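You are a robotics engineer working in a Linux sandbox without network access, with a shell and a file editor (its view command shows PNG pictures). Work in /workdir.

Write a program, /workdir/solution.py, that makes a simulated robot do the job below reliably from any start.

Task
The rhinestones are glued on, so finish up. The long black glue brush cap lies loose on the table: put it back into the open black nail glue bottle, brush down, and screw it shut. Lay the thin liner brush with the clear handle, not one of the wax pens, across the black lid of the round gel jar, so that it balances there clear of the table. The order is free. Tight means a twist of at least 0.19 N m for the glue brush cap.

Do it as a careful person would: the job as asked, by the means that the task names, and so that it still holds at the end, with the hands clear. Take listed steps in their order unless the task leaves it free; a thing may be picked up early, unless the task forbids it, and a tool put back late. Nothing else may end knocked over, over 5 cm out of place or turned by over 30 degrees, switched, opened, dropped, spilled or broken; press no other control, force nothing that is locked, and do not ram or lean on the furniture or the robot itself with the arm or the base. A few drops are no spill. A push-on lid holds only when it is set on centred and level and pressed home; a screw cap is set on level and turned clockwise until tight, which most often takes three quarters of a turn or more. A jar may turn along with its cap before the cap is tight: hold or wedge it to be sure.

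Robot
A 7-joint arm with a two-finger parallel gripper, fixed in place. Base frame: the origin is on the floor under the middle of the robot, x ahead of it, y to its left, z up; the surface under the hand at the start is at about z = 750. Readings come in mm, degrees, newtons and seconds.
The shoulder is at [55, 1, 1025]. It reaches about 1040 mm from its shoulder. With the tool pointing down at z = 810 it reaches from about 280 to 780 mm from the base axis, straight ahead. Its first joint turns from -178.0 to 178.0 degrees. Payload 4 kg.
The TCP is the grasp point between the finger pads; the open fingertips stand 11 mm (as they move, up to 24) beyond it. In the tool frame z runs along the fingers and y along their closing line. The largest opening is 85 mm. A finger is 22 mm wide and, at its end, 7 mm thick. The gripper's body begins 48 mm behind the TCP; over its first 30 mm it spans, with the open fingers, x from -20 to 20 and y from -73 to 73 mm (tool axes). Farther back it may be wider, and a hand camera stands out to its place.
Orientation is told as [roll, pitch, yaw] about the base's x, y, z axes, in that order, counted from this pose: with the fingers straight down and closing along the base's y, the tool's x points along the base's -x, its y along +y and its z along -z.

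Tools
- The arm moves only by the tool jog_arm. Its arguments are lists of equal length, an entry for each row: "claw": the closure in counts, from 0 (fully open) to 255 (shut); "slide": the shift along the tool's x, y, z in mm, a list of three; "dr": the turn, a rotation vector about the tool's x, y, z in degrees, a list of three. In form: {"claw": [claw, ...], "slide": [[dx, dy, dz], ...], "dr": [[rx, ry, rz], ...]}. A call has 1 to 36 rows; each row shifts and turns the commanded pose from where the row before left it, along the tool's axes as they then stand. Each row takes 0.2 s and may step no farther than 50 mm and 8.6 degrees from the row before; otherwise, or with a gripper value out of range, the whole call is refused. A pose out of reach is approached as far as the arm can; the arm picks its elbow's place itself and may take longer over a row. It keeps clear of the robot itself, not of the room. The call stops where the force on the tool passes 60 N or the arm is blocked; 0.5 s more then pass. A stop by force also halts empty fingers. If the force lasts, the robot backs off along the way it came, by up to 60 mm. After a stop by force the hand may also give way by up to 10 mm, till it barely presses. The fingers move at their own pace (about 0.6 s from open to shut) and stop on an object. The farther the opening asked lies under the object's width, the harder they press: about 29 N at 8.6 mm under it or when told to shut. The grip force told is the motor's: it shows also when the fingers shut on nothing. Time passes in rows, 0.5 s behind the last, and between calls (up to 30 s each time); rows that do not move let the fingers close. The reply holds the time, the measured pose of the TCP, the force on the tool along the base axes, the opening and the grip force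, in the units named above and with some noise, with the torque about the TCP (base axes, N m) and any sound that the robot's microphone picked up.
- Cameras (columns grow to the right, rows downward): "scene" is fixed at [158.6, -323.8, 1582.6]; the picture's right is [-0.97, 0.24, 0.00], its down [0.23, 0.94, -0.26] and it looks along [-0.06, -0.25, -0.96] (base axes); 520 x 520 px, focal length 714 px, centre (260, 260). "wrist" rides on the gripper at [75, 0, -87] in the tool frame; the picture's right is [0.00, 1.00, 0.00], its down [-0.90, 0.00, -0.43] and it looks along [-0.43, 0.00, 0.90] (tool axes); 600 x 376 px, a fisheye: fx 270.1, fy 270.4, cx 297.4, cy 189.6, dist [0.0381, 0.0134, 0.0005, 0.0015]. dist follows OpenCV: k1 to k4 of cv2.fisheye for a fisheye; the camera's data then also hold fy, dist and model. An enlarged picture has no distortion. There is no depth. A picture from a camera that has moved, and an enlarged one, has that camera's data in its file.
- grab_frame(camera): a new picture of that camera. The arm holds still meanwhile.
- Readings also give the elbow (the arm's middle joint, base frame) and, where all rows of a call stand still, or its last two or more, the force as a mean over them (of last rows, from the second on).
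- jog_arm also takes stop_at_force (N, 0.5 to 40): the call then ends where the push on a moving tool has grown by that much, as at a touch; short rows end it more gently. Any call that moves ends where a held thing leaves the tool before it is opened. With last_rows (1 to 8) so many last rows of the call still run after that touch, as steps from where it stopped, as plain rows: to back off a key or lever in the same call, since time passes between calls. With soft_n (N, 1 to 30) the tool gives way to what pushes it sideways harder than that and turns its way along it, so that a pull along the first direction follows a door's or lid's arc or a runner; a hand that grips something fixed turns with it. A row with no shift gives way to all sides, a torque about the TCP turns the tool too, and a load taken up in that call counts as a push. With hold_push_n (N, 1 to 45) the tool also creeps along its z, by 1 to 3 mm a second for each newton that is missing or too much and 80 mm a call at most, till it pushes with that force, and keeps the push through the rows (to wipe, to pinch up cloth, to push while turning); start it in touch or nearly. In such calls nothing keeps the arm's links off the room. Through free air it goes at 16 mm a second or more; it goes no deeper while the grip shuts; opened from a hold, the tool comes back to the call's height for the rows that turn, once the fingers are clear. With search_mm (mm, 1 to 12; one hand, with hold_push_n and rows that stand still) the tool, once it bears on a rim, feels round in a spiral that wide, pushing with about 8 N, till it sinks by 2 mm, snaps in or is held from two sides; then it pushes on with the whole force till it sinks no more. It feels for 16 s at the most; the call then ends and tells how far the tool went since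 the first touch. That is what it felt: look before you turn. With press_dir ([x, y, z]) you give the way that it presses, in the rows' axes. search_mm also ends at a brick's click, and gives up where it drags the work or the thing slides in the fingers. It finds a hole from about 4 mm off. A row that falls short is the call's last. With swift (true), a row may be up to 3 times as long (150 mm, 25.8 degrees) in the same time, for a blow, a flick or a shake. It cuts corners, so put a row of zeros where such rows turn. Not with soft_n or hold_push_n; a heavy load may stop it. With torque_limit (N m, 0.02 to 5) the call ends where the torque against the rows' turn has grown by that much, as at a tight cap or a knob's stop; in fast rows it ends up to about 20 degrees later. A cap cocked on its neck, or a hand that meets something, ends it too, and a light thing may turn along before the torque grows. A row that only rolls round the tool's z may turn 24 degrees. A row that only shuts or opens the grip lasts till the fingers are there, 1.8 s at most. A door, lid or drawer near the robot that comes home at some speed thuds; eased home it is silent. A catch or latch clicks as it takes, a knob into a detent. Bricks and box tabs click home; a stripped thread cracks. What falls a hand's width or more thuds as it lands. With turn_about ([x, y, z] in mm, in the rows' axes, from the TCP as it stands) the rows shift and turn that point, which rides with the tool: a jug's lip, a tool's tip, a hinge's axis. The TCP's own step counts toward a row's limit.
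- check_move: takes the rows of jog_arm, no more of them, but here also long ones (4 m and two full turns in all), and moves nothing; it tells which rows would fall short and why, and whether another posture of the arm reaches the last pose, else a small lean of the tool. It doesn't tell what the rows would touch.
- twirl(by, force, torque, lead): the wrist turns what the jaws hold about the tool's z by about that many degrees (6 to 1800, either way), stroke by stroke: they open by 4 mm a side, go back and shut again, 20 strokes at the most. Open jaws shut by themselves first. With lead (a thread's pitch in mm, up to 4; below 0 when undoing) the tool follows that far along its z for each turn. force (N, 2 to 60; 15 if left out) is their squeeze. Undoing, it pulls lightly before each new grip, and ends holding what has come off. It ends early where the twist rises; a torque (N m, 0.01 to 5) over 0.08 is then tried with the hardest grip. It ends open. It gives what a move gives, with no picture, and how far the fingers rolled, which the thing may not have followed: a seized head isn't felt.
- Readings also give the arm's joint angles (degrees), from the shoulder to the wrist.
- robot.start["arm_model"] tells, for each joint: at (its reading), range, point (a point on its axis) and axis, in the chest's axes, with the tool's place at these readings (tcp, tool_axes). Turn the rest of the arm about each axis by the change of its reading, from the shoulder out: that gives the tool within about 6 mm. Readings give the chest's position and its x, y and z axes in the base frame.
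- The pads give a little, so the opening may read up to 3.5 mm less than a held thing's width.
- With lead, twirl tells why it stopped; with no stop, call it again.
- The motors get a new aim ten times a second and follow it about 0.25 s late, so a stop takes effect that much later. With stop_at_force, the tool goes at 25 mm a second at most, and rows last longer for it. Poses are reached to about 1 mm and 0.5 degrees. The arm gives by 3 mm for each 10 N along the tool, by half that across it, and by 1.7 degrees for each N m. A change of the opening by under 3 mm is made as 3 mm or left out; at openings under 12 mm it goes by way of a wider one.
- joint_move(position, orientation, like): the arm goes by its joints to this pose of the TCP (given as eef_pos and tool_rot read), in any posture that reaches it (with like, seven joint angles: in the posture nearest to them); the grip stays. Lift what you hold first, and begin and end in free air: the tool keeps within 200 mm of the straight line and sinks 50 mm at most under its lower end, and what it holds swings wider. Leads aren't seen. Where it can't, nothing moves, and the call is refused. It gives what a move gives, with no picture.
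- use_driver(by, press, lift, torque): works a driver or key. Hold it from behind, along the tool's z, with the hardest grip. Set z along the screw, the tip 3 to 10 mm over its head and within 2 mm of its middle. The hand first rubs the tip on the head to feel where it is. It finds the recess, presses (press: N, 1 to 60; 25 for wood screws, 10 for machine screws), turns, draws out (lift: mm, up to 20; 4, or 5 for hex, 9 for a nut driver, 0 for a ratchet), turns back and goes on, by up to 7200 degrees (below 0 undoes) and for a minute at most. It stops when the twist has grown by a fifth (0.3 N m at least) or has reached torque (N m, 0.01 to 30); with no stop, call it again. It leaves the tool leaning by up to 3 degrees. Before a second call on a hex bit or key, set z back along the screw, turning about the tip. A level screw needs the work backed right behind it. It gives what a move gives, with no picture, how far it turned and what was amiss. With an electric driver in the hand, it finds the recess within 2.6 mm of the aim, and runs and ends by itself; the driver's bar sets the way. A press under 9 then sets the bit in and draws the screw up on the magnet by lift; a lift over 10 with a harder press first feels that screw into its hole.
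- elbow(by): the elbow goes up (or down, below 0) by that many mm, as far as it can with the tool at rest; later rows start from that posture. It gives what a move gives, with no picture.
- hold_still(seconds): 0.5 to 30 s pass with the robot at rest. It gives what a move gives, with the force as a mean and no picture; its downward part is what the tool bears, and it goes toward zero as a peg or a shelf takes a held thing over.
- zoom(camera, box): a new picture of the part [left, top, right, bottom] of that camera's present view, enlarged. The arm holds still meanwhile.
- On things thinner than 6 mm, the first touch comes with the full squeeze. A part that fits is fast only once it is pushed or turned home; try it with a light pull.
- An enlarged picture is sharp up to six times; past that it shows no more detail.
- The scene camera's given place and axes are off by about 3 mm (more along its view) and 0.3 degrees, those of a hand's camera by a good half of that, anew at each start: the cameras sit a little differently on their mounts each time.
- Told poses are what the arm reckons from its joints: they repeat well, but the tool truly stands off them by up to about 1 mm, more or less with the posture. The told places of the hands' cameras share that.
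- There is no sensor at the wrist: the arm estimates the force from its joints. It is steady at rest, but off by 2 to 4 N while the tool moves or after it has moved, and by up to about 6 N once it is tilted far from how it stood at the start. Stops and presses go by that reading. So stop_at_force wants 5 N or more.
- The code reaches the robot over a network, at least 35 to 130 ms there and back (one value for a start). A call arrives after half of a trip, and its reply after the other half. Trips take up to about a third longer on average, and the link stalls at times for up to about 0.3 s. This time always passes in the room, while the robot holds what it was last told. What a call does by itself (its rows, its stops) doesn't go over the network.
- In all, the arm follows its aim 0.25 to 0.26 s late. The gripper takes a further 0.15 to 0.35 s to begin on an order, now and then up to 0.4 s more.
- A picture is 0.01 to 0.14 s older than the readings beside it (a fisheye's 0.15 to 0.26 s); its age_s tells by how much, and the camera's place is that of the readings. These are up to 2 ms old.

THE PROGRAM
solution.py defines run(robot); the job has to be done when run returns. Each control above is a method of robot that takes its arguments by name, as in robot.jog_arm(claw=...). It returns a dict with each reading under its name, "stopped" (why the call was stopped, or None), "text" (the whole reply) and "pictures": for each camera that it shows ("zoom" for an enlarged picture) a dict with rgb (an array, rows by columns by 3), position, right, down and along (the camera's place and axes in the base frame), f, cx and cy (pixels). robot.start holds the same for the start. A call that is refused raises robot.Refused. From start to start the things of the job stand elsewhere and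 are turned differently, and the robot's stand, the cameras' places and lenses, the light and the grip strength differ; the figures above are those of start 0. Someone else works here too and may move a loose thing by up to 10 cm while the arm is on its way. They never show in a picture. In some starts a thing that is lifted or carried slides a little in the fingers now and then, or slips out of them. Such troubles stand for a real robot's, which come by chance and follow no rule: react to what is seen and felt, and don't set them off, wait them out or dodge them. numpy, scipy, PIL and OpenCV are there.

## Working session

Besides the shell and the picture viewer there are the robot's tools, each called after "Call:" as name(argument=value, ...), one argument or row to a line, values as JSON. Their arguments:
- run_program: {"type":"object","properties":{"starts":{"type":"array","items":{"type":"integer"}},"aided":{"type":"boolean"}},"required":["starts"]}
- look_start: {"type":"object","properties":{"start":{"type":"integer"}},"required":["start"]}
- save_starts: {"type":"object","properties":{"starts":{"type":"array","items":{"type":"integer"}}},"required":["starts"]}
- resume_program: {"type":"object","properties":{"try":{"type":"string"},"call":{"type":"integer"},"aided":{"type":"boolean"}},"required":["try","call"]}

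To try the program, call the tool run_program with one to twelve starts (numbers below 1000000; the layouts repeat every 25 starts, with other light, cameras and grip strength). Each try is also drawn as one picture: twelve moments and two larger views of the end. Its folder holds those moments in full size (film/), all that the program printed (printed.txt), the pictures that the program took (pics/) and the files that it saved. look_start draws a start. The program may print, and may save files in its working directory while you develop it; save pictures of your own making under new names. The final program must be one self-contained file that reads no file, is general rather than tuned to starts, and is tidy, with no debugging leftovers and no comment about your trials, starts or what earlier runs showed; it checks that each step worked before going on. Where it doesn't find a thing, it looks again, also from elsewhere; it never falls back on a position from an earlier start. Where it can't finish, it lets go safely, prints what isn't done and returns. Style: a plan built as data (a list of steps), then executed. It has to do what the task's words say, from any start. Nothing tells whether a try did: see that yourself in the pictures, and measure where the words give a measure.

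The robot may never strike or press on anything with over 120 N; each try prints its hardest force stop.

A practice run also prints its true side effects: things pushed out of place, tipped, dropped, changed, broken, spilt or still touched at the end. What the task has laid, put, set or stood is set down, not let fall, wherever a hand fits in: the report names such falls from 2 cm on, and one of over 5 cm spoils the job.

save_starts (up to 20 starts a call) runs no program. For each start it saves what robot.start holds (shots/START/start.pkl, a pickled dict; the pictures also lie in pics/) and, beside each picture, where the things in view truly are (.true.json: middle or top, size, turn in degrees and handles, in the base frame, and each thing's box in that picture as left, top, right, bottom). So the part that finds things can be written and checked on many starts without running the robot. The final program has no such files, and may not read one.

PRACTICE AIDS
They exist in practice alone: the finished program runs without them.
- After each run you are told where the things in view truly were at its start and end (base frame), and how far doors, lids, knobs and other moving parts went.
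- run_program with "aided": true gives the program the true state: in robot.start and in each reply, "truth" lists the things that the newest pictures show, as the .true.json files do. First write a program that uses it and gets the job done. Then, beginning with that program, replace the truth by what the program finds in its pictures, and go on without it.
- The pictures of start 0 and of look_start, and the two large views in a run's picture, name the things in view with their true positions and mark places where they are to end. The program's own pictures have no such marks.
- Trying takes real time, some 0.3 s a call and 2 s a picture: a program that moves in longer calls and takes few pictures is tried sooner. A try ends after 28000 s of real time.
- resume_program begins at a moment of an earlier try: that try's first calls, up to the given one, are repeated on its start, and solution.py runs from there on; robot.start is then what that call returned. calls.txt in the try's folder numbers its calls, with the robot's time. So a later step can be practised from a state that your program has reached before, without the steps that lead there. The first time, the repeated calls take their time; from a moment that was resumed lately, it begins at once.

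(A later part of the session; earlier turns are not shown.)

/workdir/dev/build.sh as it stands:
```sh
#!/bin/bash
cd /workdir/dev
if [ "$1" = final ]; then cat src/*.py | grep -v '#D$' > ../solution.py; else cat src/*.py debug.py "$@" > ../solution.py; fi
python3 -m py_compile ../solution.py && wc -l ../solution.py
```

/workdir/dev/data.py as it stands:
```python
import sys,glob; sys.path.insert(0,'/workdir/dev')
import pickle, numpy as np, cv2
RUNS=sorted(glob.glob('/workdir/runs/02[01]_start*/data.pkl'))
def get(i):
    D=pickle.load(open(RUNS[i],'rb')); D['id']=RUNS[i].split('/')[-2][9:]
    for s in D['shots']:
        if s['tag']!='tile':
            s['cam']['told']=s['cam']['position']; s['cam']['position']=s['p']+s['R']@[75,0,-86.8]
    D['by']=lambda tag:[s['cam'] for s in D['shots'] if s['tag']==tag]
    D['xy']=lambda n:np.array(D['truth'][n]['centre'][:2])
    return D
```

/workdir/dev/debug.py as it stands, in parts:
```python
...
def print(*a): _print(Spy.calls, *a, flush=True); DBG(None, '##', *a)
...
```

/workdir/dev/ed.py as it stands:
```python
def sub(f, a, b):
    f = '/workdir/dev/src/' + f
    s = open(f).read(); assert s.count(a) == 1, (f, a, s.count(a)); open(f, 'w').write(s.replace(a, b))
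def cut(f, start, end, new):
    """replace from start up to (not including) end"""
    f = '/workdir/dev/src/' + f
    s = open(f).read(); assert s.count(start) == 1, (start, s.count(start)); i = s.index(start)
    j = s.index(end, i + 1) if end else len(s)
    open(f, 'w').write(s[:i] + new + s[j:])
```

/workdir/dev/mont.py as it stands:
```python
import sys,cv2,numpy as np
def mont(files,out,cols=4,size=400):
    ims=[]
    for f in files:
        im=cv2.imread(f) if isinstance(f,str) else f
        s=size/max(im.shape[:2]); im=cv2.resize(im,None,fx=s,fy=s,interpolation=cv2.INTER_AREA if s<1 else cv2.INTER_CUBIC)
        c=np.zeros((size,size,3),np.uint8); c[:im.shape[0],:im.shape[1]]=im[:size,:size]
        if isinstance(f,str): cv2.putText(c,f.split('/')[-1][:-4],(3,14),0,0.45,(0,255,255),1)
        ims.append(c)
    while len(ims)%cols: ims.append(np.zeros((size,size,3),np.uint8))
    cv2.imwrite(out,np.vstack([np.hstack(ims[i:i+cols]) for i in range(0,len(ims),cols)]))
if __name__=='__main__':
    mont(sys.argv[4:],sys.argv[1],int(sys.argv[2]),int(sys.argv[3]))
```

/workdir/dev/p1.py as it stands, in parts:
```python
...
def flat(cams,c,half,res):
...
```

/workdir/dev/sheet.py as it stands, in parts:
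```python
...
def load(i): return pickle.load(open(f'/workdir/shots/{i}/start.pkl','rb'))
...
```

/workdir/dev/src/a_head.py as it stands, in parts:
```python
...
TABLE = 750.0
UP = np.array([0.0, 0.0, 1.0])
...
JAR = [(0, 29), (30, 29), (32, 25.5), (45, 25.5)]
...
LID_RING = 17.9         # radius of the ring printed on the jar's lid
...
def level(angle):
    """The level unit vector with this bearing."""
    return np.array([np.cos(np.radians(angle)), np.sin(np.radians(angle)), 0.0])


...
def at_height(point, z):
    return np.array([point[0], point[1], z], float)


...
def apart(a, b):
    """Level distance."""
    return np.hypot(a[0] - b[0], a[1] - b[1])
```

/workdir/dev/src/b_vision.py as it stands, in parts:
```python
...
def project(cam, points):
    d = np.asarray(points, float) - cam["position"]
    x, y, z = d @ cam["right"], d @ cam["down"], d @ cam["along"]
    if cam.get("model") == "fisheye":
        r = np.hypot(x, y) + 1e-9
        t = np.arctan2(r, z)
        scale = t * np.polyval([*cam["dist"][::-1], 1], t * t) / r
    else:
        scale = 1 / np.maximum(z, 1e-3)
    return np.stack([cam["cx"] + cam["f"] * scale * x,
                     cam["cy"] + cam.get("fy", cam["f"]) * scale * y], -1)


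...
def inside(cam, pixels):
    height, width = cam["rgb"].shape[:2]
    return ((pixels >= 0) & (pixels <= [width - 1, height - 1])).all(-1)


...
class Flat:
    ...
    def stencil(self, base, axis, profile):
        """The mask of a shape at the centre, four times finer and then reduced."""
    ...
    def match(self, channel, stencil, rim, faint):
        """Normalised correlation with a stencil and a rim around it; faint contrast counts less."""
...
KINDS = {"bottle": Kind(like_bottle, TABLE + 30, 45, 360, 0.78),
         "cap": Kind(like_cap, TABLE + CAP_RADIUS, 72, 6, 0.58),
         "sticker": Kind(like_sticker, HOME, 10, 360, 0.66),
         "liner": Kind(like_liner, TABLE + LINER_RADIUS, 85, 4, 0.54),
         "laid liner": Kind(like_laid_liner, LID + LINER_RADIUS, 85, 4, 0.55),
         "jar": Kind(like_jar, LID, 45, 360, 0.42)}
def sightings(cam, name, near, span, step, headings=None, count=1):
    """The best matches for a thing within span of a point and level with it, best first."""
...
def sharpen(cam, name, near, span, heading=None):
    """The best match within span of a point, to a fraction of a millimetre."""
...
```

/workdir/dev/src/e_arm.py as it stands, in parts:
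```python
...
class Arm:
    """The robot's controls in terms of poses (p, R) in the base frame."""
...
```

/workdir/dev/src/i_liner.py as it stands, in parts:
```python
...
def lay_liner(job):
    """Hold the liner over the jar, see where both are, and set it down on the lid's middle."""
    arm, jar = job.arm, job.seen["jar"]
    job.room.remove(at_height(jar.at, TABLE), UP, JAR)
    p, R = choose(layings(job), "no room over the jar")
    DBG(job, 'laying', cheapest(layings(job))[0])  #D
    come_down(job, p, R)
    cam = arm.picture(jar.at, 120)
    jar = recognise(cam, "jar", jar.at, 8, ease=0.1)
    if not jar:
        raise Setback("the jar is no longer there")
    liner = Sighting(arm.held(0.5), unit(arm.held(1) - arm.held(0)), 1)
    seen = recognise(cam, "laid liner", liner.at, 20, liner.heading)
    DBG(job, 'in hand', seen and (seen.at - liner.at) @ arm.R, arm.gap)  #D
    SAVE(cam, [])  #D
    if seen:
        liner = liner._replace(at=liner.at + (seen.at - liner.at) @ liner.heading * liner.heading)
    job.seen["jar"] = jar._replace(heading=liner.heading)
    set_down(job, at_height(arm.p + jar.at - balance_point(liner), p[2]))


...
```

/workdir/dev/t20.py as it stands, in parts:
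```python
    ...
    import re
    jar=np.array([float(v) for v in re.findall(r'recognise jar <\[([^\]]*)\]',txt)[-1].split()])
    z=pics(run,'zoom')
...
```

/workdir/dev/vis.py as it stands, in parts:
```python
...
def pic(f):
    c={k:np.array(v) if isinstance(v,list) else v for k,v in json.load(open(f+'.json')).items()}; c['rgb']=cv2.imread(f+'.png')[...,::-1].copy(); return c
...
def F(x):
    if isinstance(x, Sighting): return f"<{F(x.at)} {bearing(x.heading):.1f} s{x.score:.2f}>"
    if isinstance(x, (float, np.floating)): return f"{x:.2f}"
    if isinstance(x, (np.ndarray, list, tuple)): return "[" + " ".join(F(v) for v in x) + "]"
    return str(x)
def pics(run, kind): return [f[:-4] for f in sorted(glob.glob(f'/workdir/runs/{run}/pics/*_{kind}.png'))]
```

View /workdir/dev/m.png

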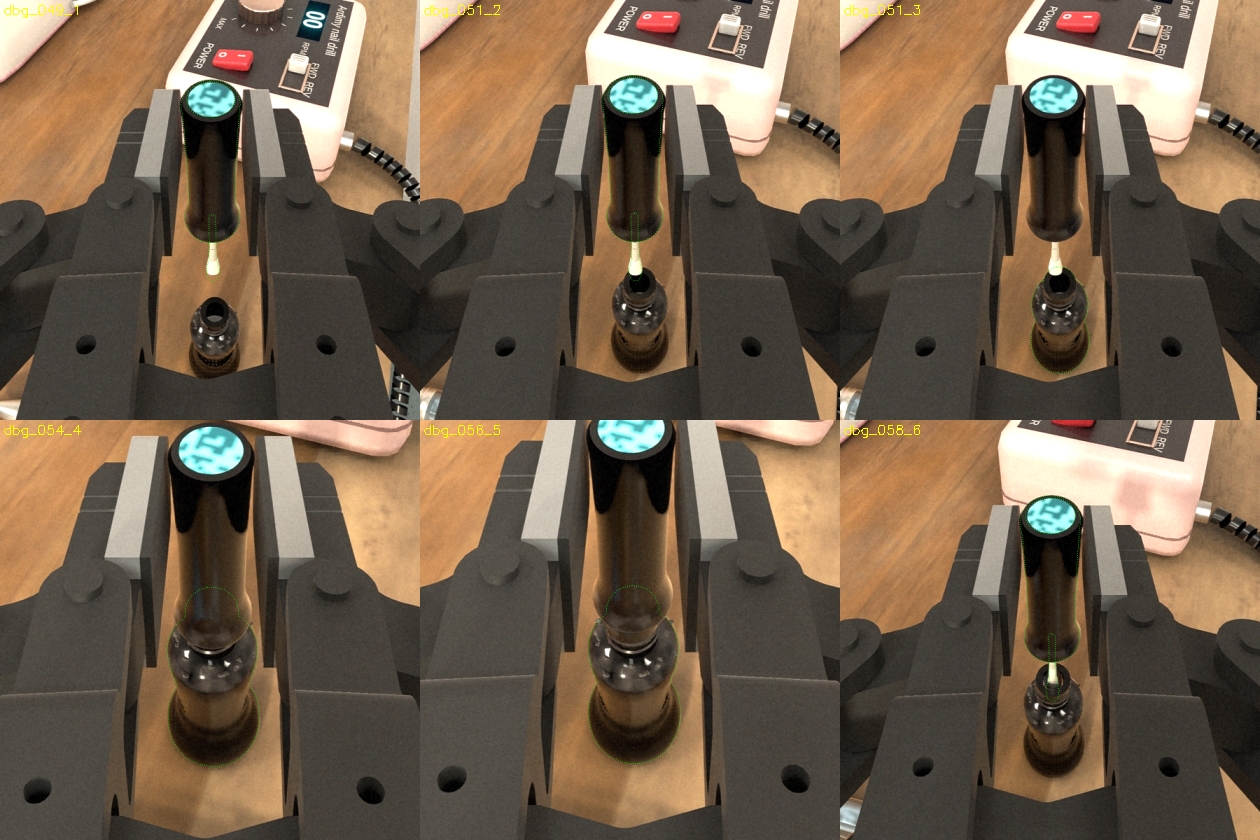

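```bash
cd /workdir/runs; python3 - <<'EOF'
import glob,re,numpy as np
for f in sorted(glob.glob('03[3-6]_start*/log.txt')):
    out=[]
    for l in open(f):
        m=re.search(r' peck \[([^\]]*)\] (\S+) \[([^\]]*)\]',l)
        if m: out.append(f"P({m[1].replace('.00','')}) h{m[2]}")
        m=re.search(r' miss \[([^\]]*)\]',l)
        if m: out.append(f"m({m[1]})")
    print(f[:-8],' '.join(out)[:230])
EOF
```

```text
033_start18 P(0 0) h2.80 m(1.49 -0.36) P(-1 0) h2.82 m(0.55 0.43) P(-2 0) h-1.40
033_start19 P(0 0) h0.25
033_start21 P(0 0) h-1.43
033_start4 P(0 0) h3.04 m(0.17 -0.42) P(0 1) h-1.68
033_start5 P(0 0) h4.30 m(1.19 -1.23) P(-1 1) h-0.90
034_start60 P(0 0) h-1.31
034_start61 P(0 0) h1.94
034_start62 P(0 0) h2.89 m(-0.77 -0.39) P(1 0) h-1.56
034_start63 P(0 0) h3.54 m(-1.18 1.17) P(1 -1) h-0.60
034_start65 P(0 0) h-1.20
034_start66 P(0 0) h-1.73
034_start67 P(0 0) h3.34 m(-0.01 0.59) P(0 -1) h-0.21
034_start70 P(0 0) h2.42 m(0.51 0.70) P(-1 -1) h-1.64
034_start72 P(0 0) h-2.10
034_start73 P(0 0) h-1.21
034_start74 P(0 0) h-1.59
035_start100 P(0 0) h3.47 m(-0.06 -0.46) P(0 1) h-0.67
035_start101 P(0 0) h-1.43
035_start102 P(0 0) h4.29 m(-1.31 -0.53) P(1 1) h4.16 m(-0.54 0.39) P(1 0) h3.74 m(-0.33 -0.03) P(2 0) h-0.50
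035_start103 P(0 0) h2.10 m(0.55 0.93) P(-1 -1) h-1.00
035_start104 P(0 0) h2.10 m(0.34 1.09) P(0 -1) h2.21 m(0.67 -0.13) P(-1 -1) h2.56 m(-0.51 -0.05) P(-1 0) h2.31 m(-0.35 0.67) P(-1 -2) h2.31 m(-0.25 -0.09) P(0 -2) h2.20 m(0.98 -1.02) P(-2 -1) h2.32 m(-1.30 -0.45) P(-1 -1) h1.96 m(-0.10 0.16) P
035_start105 P(0 0) h-1.62
035_start106 P(0 0) h-1.00
035_start107 P(0 0) h-1.94
035_start108 P(0 0) h3.44 m(0.25 0.30) P(0 -1) h-0.63
035_start109 P(0 0) h1.74 m(-0.06 0.48) P(0 -1) h-1.71
035_start110 P(0 0) h-0.75
035_start111 P(0 0) h-1.98
036_start104 P(0 0) h-1.27
```

```bash
cd /workdir/dev; cat > t31.py <<'EOF'
import numpy as np
rng=np.random.default_rng(0)
raster=np.array([(x,y) for x in range(-7,8) for y in range(-7,8)],float)
def run(rule,bias,n=16):
    c=rng.normal(0,0.6,2)+bias; place=np.zeros(2); tried=[]; aims=[]
    for k in range(n):
        real=place+rng.normal(0,0.3,2)
        if np.linalg.norm(real-c)<0.8: return k+1
        tried.append(place); aims.append(place-(real-c+bias+rng.normal(0,.2,2)))
        d=np.linalg.norm(raster[:,None]-np.array(tried),axis=-1)
        place=raster[np.argmin(np.linalg.norm(raster-np.mean(aims[-2:],0),axis=1)+rule(d))]
    return 99
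rules={'old':lambda d:0.9*(d<.5).sum(1),'g1.5/.9':lambda d:1.5*np.exp(-(d/.9)**2).sum(1),'g1.5/1.1':lambda d:1.5*np.exp(-(d/1.1)**2).sum(1),'g2/1.1':lambda d:2*np.exp(-(d/1.1)**2).sum(1),'g1/1.3':lambda d:1*np.exp(-(d/1.3)**2).sum(1),'g2.5/1.2':lambda d:2.5*np.exp(-(d/1.2)**2).sum(1)}
for name,r in rules.items():
    o=[]
    for b in (0,.5,1,1.5,2,2.5):
        v=[]
        for i in range(400):
            a=rng.uniform(0,6.28); v.append(run(r,b*np.array([np.cos(a),np.sin(a)])))
        v=np.array(v); o.append(f"{np.minimum(v,16).mean():.1f}/{(v>12).mean():.2f}/{(v>16).mean():.2f}")
    print(f"{name:9s}",*o)
EOF
python3 t31.py
```

```text
old       1.8/0.00/0.00 2.1/0.00/0.00 3.4/0.02/0.01 6.9/0.14/0.05 11.0/0.43/0.24 14.9/0.86/0.71
g1.5/.9   2.4/0.04/0.04 2.7/0.04/0.03 4.3/0.11/0.07 7.2/0.21/0.17 9.4/0.27/0.18 12.1/0.51/0.34
g1.5/1.1  3.4/0.11/0.04 3.4/0.10/0.07 5.5/0.20/0.16 6.8/0.21/0.19 9.1/0.29/0.24 11.1/0.41/0.30
g2/1.1    3.9/0.15/0.14 4.2/0.17/0.16 5.3/0.20/0.18 7.2/0.24/0.23 8.5/0.26/0.24 11.4/0.43/0.30
g1/1.3    2.4/0.03/0.01 2.9/0.08/0.06 4.7/0.15/0.12 7.6/0.26/0.21 9.3/0.28/0.20 12.0/0.49/0.36
g2.5/1.2  4.5/0.13/0.12 4.8/0.16/0.14 7.4/0.36/0.32 9.1/0.46/0.39 9.7/0.44/0.42 11.1/0.49/0.48
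```

```bash
cd /workdir/dev; cat >> t31.py <<'EOF'
G=np.array([(x,y) for x in range(-12,13) for y in range(-12,13)])/3
def fits(off,w,peak): return peak*np.exp(-(np.linalg.norm(off,axis=-1)/w)**2)
def run2(bias,s,pw,w,peak,n=16):
    c=rng.normal(0,0.6,2)+bias; place=np.zeros(2); aims=[]; belief=1/(1+(G**2).sum(1)/s**2)**pw
    for k in range(n):
        real=place+rng.normal(0,0.3,2)
        if np.linalg.norm(real-c)<0.8: return k+1
        miss=real-c+bias+rng.normal(0,.2,2)
        belief=belief*(1-fits(miss-G,w,peak)); aims.append(place-miss)
        aim=np.mean(aims[-2:],0); spots=raster[np.linalg.norm(raster-aim,axis=1)<4]
        place=spots[np.argmax(fits(spots[:,None]-aim-G,w,peak)@belief)]
    return 99
for par in ((1,2,.8,1),(1,2,.9,.95),(1.5,2,.8,1),(1,3,.8,1),(1.5,3,.9,1)):
    o=[]
    for b in (0,.5,1,1.5,2,2.5):
        v=[]
        for i in range(200):
            a=rng.uniform(0,6.28); v.append(run2(b*np.array([np.cos(a),np.sin(a)]),*par))
        v=np.array(v); o.append(f"{np.minimum(v,16).mean():.1f}/{(v>12).mean():.2f}/{(v>16).mean():.2f}")
    print(f"{par}",*o)
EOF
python3 t31.py | tail -5
```

```text
(1, 2, 0.8, 1) 1.9/0.00/0.00 2.1/0.00/0.00 3.5/0.02/0.01 6.5/0.10/0.03 11.2/0.47/0.23 14.6/0.82/0.62
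(1, 2, 0.9, 0.95) 1.8/0.00/0.00 2.0/0.00/0.00 3.8/0.03/0.03 6.6/0.07/0.02 11.5/0.46/0.23 14.2/0.78/0.52
(1.5, 2, 0.8, 1) 1.6/0.00/0.00 2.2/0.01/0.00 3.4/0.03/0.03 6.0/0.07/0.04 10.5/0.39/0.22 14.1/0.76/0.55
(1, 3, 0.8, 1) 1.7/0.00/0.00 2.1/0.00/0.00 3.4/0.01/0.00 7.5/0.14/0.04 13.1/0.69/0.43 15.4/0.95/0.81
(1.5, 3, 0.9, 1) 1.8/0.00/0.00 2.0/0.00/0.00 3.3/0.01/0.01 6.6/0.10/0.04 11.1/0.42/0.23 14.2/0.78/0.56
```

```bash
cd /workdir/runs; ls 035_start104 | grep -v dbg; for d in 034_* 035_*; do echo "$d cap $(grep -m1 'recognise cap <' $d/log.txt | sed 's/.*<\[\([^]]*\)\].*/\1/' | cut -d' ' -f1,2) liner $(grep -m1 'recognise liner <' $d/log.txt | sed 's/.*<\[\([^]]*\)\].*/\1/'| cut -d' ' -f1,2) | $(grep 'in hand' $d/log.txt | cut -c12-40) | $(grep -E 'recognise (liner|jar|laid|cap)' $d/log.txt | grep -v NO | sed 's/.*recognise \(...\).* s\(0...\).*/\1\2/' | tr '\n' ' ')"; done
```

```text
calls.txt
film
film.png
log.txt
pics
printed.txt
solution.py
034_start60 cap 279.55 -585.48 liner 230.45 -601.18 |  [-1.45 -0.59 0.01] 8.80  | cap0.77 cap0.69 jar0.81 lin0.66 lin0.60 jar0.37 lai0.66 lai0.81 
034_start61 cap 229.01 -585.73 liner 123.81 -504.13 |  [0.82 0.35 0.00] 8.80  | cap0.76 cap0.70 jar0.76 lin0.82 lin0.80 jar0.52 lai0.71 lai0.81 
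034_start62 cap 179.64 -584.99 liner 30.54 -573.29 |  [-1.54 -0.21 0.00] 8.80  | cap0.77 cap0.69 jar0.83 lin0.82 lin0.78 jar0.54 lai0.68 lai0.80 
034_start63 cap 280.10 -535.55 liner 131.00 -523.55 |  [1.64 0.19 0.00] 8.90  | cap0.76 cap0.68 jar0.79 lin0.77 lin0.76 jar0.54 lai0.68 lai0.81 
034_start65 cap 577.33 -252.24 liner 479.23 -288.04 |  [-0.01 -0.50 0.00] 8.80  | cap0.76 cap0.69 jar0.84 lin0.72 lin0.61 jar0.38 lai0.65 lai0.82 
034_start66 cap 279.90 -585.23 liner 130.90 -573.63 |  [0.25 0.37 0.00] 9.20  | cap0.76 cap0.69 jar0.79 lin0.79 lin0.79 jar0.54 lai0.68 lai0.81 
034_start67 cap 228.80 -534.72 liner 79.50 -521.82 |  [-0.40 0.05 0.00] 8.70  | cap0.76 cap0.69 jar0.82 lin0.81 lin0.79 jar0.57 lai0.68 lai0.82 
034_start70 cap 280.03 -584.81 liner 221.13 -498.81 |  [-1.41 -0.26 -0.00] 8.70  | cap0.75 cap0.69 jar0.78 lin0.82 lin0.81 jar0.53 lai0.68 lai0.82 
034_start72 cap 179.52 -534.88 liner 80.32 -488.88 |  [-1.17 -0.57 -0.00] 8.80  | cap0.75 cap0.68 jar0.71 lin0.69 lin0.73 jar0.51 lai0.69 lai0.81 
034_start73 cap 646.16 -250.70 liner 433.96 -476.30 |  [-0.55 -0.44 -0.00] 8.60  | cap0.77 cap0.66 jar0.84 lin0.66 lin0.60 jar0.35 lai0.68 lai0.80 
034_start74 cap 229.90 -585.50 liner 80.30 -572.30 |  [-0.30 0.04 0.00] 8.80  | cap0.75 cap0.69 jar0.76 lin0.73 lin0.73 jar0.56 lai0.67 lai0.81 
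035_start100 cap 280.18 -585.61 liner 130.68 -573.21 |  [1.48 0.51 -0.01] 8.60  | cap0.76 cap0.65 jar0.78 lin0.73 lin0.71 jar0.51 lai0.70 lai0.81 
035_start101 cap 575.48 -322.11 liner 461.68 -419.41 |  [1.56 -0.10 0.00] 9.20  | cap0.77 cap0.68 jar0.87 lin0.81 lin0.79 jar0.55 lai0.69 lai0.81 
035_start102 cap 178.92 -585.10 liner 79.32 -499.00 |  [-1.03 0.18 0.00] 8.60  | cap0.76 cap0.69 jar0.82 lin0.75 lin0.77 jar0.57 lai0.69 lai0.81 
035_start103 cap 229.19 -534.47 liner 80.29 -522.37 |  [-1.83 -0.19 0.00] 9.10  | cap0.76 cap0.65 jar0.81 lin0.82 lin0.79 jar0.52 lai0.68 lai0.80 
035_start104 cap 577.52 -251.09 liner 463.92 -348.49 |  [-0.56 0.08 0.00] 9.20  | cap0.77 cap0.68 cap0.85 cap0.67 jar0.81 lin0.80 lin0.77 jar0.55 lai0.69 lai0.82 
035_start105 cap 646.60 -251.31 liner 428.00 -471.31 |  [-1.56 -0.10 0.01] 8.70  | cap0.77 cap0.64 jar0.78 lin0.79 lin0.72 jar0.53 lai0.71 lai0.81 
035_start106 cap 504.65 -251.62 liner 407.85 -293.32 |  [-0.67 -0.06 -0.00] 8.80  | cap0.77 cap0.67 jar0.87 lin0.73 lin0.81 jar0.54 lai0.69 lai0.82 
035_start107 cap 230.76 -584.56 liner 146.86 -596.46 |  [-0.98 0.17 -0.10] 9.30  | cap0.77 cap0.67 jar0.80 lin0.65 lin0.64 jar0.52 lai0.76 lai0.81 
035_start108 cap 280.17 -585.25 liner 130.77 -573.95 |  [0.00 0.00 0.00] 8.80  | cap0.76 cap0.67 cap0.77 cap0.61 jar0.78 lin0.75 lin0.74 jar0.56 lai0.68 lai0.81 
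035_start109 cap 540.24 -285.94 liner 381.54 -542.44 |  [-0.41 0.10 -0.00] 8.80  | cap0.78 cap0.69 jar0.83 lin0.70 lin0.62 jar0.40 lai0.66 lai0.81 
035_start110 cap 280.04 -585.08 liner 231.24 -600.28 |  [-2.09 0.16 -0.00] 9.00  | cap0.76 cap0.69 jar0.86 lin0.65 lin0.59 jar0.37 lai0.66 lai0.82 
035_start111 cap 230.16 -585.35 liner 124.16 -503.75 |  [1.22 0.33 -0.01] 8.80  | cap0.76 cap0.69 jar0.78 lin0.84 lin0.82 jar0.54 lai0.71 lai0.82 
```

View /workdir/runs/035_start108/film.png

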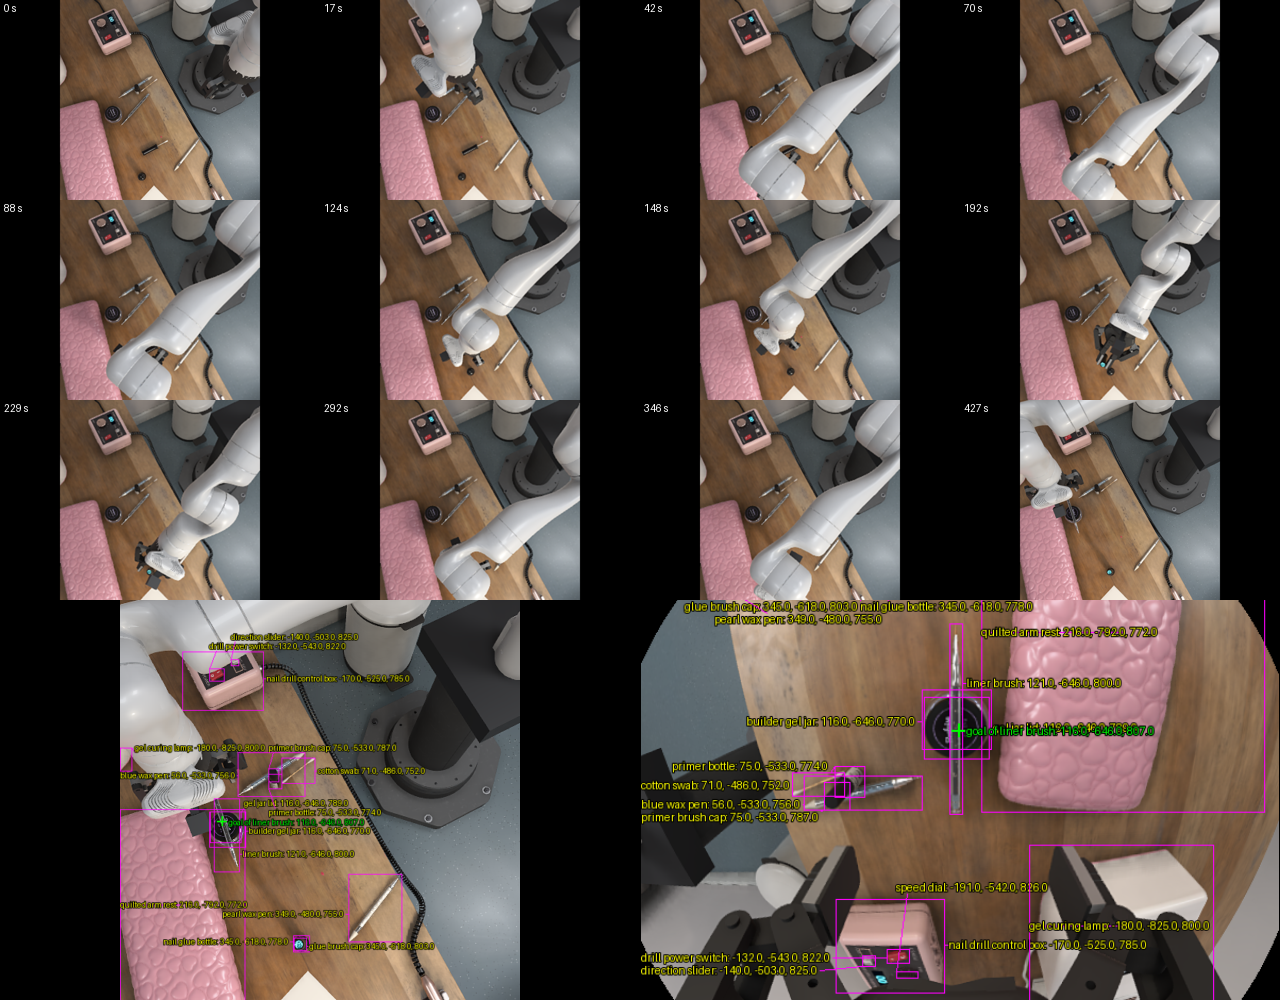

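```bash
cd /workdir/dev; python3 mont.py m.png 3 420 $(for r in 034_start73 034_start60 035_start110 035_start109 034_start65 035_start111; do ls ../runs/$r/dbg* | tail -1; done); grep -h "liner grip" ../runs/{034_start73,034_start60,035_start110,035_start109,034_start65,035_start111}/log.txt
```

```text
153 liner grip -5 0.00 -1.00 
156 liner grip -5 0.00 -0.94 
156 liner grip -5 0.00 -0.94 
161 liner grip -5 0.00 -0.03 
157 liner grip -5 0.00 -0.41 
164 liner grip -5 0.00 -0.18 
```

View /workdir/dev/m.png

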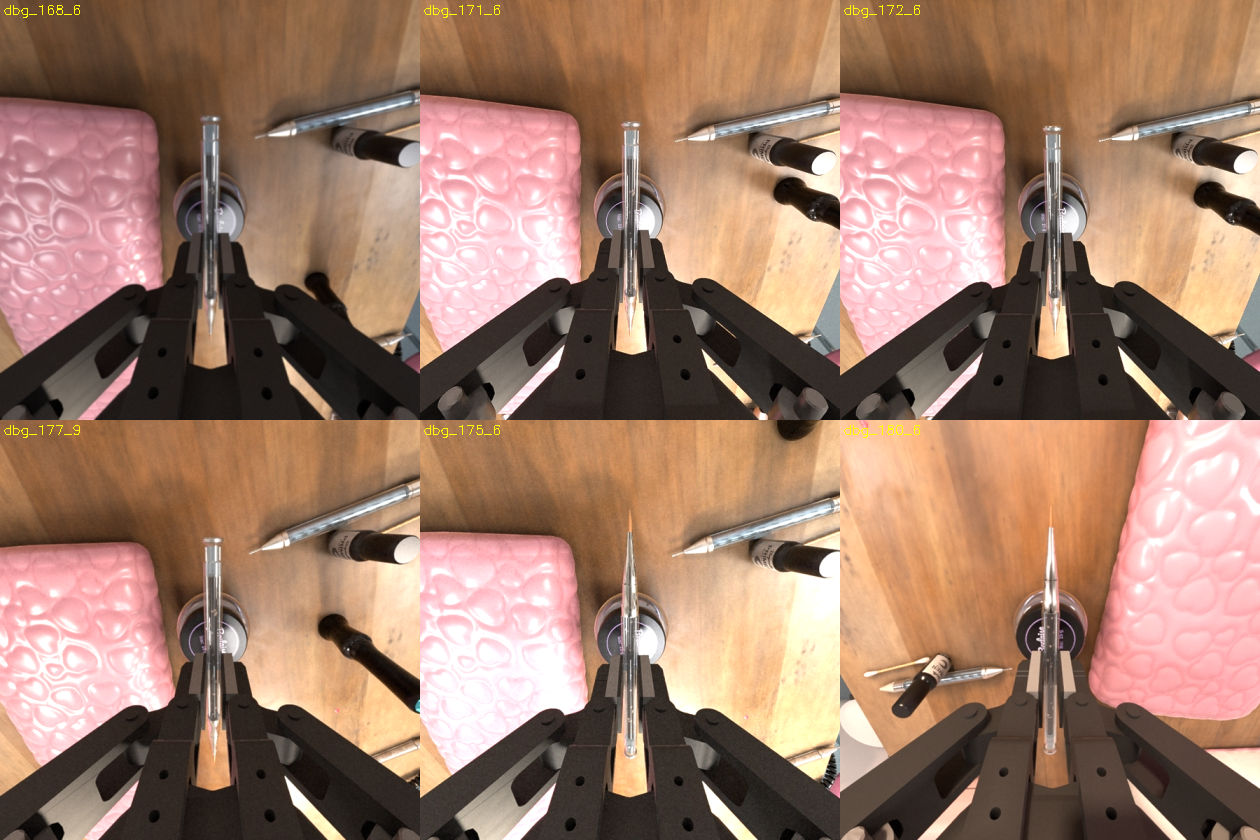

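```bash
cd /workdir/dev; cat > t32.py <<'EOF'
from vis import *
import re, vis
def variant(sig,c,faint):
    def f(flat,_):
        def patch(radius): return flat.stencil(flat.centre, UP, [(0, radius), (0.01, radius)])
        lid = flat.match(-flat.yellow, flat.stencil(at_height(flat.centre, TABLE), UP, JAR), 6, 0.02)
        width = max(0.4, flat.step / 2)
        ch=flat.light if not sig else np.clip(flat.light-cv2.GaussianBlur(flat.light,(0,0),sig*width/flat.step),-c,c)
        ring = flat.match(ch, patch(LID_RING + width) - patch(LID_RING - width), 1.5, faint)
        return np.sqrt(np.maximum(lid, 0) * np.maximum(ring, 0))
    return f
V={'old':variant(0,0,.03),'3/.15':variant(3,.15,.03),'3/.07':variant(3,.07,.02),'2/.05':variant(2,.05,.015)}
res={k:{t:[] for t in ('hand','handoff','close','closeoff','wide','widefalse','scene','scenefalse')} for k in V}
for run in sorted(glob.glob('/workdir/runs/03[45]_start*')):
    L=open(run+'/log.txt').read(); r=run.split('/')[-1]
    jar=np.array([float(x) for x in re.findall(r'recognise jar <\[([^\]]*)\]',L)[0].split()])
    Z=[pic(f) for f in pics(r,'zoom')[-6:]]
    hand=Z[-2]; close=[c for c in Z[:-2] if inside(c,project(c,jar)) ]
    close=min(close,key=lambda c:np.linalg.norm(project(c,jar)-np.array(c['rgb'].shape[1::-1])/2)/c['rgb'].shape[0]+ (c['position'][2]<980))
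    W=[pic(f) for f in pics(r,'wrist')[-1:]]; S=[pic(pics(r,'scene')[0])]
    for k in V:
        KINDS['jar']=KINDS['jar']._replace(match=V[k])
        s=sharpen(hand,'jar',jar,8); res[k]['hand'].append(s.score if apart(s.at,jar)<3 else -s.score)
        res[k]['handoff'].append(max(sharpen(hand,'jar',jar+18*level(a),8).score for a in (0,90,180,270)))
        s=sharpen(close,'jar',jar,8); res[k]['close'].append(s.score)
        res[k]['closeoff'].append(max(sharpen(close,'jar',jar+18*level(a),8).score for a in (0,90,180,270)))
        for t,cs in (('wide',W),('scene',S)):
            for c in cs:
                f=sightings(c,'jar',jar,300,1.5,count=3)
                res[k][t].append(max([x.score for x in f if apart(x.at,jar)<15],default=0)); res[k][t+'false'].append(max(x.score for x in f if apart(x.at,jar)>=15))
for k in V:
    print(k)
    for t,v in res[k].items(): print('  ',t,F(sorted(v)[-4:] if 'off' in t or 'false' in t else sorted(v)[:5]),F(np.median(v)))
EOF
time python3 t32.py
```

```text
old
   hand [-0.57 -0.48 0.34 0.34 0.35] 0.51
   handoff [0.17 0.17 0.18 0.19] 0.16
   close [0.47 0.51 0.60 0.63 0.68] 0.78
   closeoff [0.21 0.21 0.21 0.21] 0.20
   wide [0.67 0.68 0.72 0.73 0.74] 0.78
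   widefalse [0.24 0.24 0.24 0.25] 0.22
   scene [0.61 0.62 0.66 0.67 0.69] 0.74
   scenefalse [0.26 0.26 0.27 0.28] 0.24
3/.15
   hand [-0.59 -0.53 0.38 0.39 0.44] 0.54
   handoff [0.23 0.25 0.26 0.26] 0.22
   close [0.33 0.39 0.55 0.59 0.63] 0.75
   closeoff [0.26 0.26 0.26 0.26] 0.24
   wide [0.68 0.71 0.72 0.73 0.74] 0.76
   widefalse [0.29 0.29 0.30 0.30] 0.26
   scene [0.60 0.62 0.64 0.68 0.69] 0.72
   scenefalse [0.30 0.31 0.31 0.31] 0.29
3/.07
   hand [-0.58 -0.52 0.37 0.38 0.45] 0.52
   handoff [0.23 0.23 0.24 0.26] 0.21
   close [0.35 0.43 0.57 0.60 0.64] 0.76
   closeoff [0.25 0.26 0.26 0.28] 0.24
   wide [0.67 0.67 0.67 0.70 0.70] 0.72
   widefalse [0.30 0.30 0.30 0.30] 0.27
   scene [0.59 0.61 0.62 0.66 0.67] 0.70
   scenefalse [0.29 0.30 0.30 0.31] 0.27
2/.05
   hand [-0.57 -0.53 0.34 0.35 0.44] 0.51
   handoff [0.23 0.25 0.25 0.26] 0.21
   close [0.28 0.32 0.49 0.51 0.56] 0.69
   closeoff [0.27 0.27 0.27 0.27] 0.25
   wide [0.66 0.67 0.68 0.70 0.70] 0.74
   widefalse [0.29 0.30 0.31 0.31] 0.28
   scene [0.58 0.61 0.64 0.65 0.66] 0.71
   scenefalse [0.30 0.30 0.30 0.33] 0.28
real	1m28.508s
user	1m25.386s
sys	0m1.901s
```

```bash
cd /workdir/dev; python3 - <<'EOF'
from ed import *
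sub('i_liner.py', 'jar.at, 8, ease=0.1)', 'jar.at, 8, ease=0.16)')
EOF
cat > x40.py <<'EOF'

# ---- experiment: let go of the load in mid-carry, once per thing
_heed = Arm.heed
_drop = {}
def _dropping(self, reply):
    if self.load and not self.opening:
        what = 'liner' if np.linalg.norm(self.load[0] - self.load[1]) > 120 else 'cap' if np.linalg.norm(self.load[0] - self.load[1]) > 80 else 'bottle'
        rng = np.random.default_rng(int(abs(self.robot.start['eef_pos'][0]) * 10) + len(what))
        _drop.setdefault(what, {'cap': rng.integers(1, 7), 'liner': rng.integers(1, 5), 'bottle': -1}[what])
        _drop[what] -= 1
        if _drop[what] == 0:
            print('DROP', what, reply['eef_pos'], reply['tool_rot'])
            z = [[0, 0, 0]]
            self.robot.jog_arm(claw=[int(255 - 3 * (reply['finger_gap'] + 6))], slide=z, dr=z)
            reply = self.robot.jog_arm(claw=[255], slide=z, dr=z)
    return _heed(self, reply)
Arm.heed = _dropping
EOF
./build.sh x40.py
```

```text
1414 ../solution.py
```

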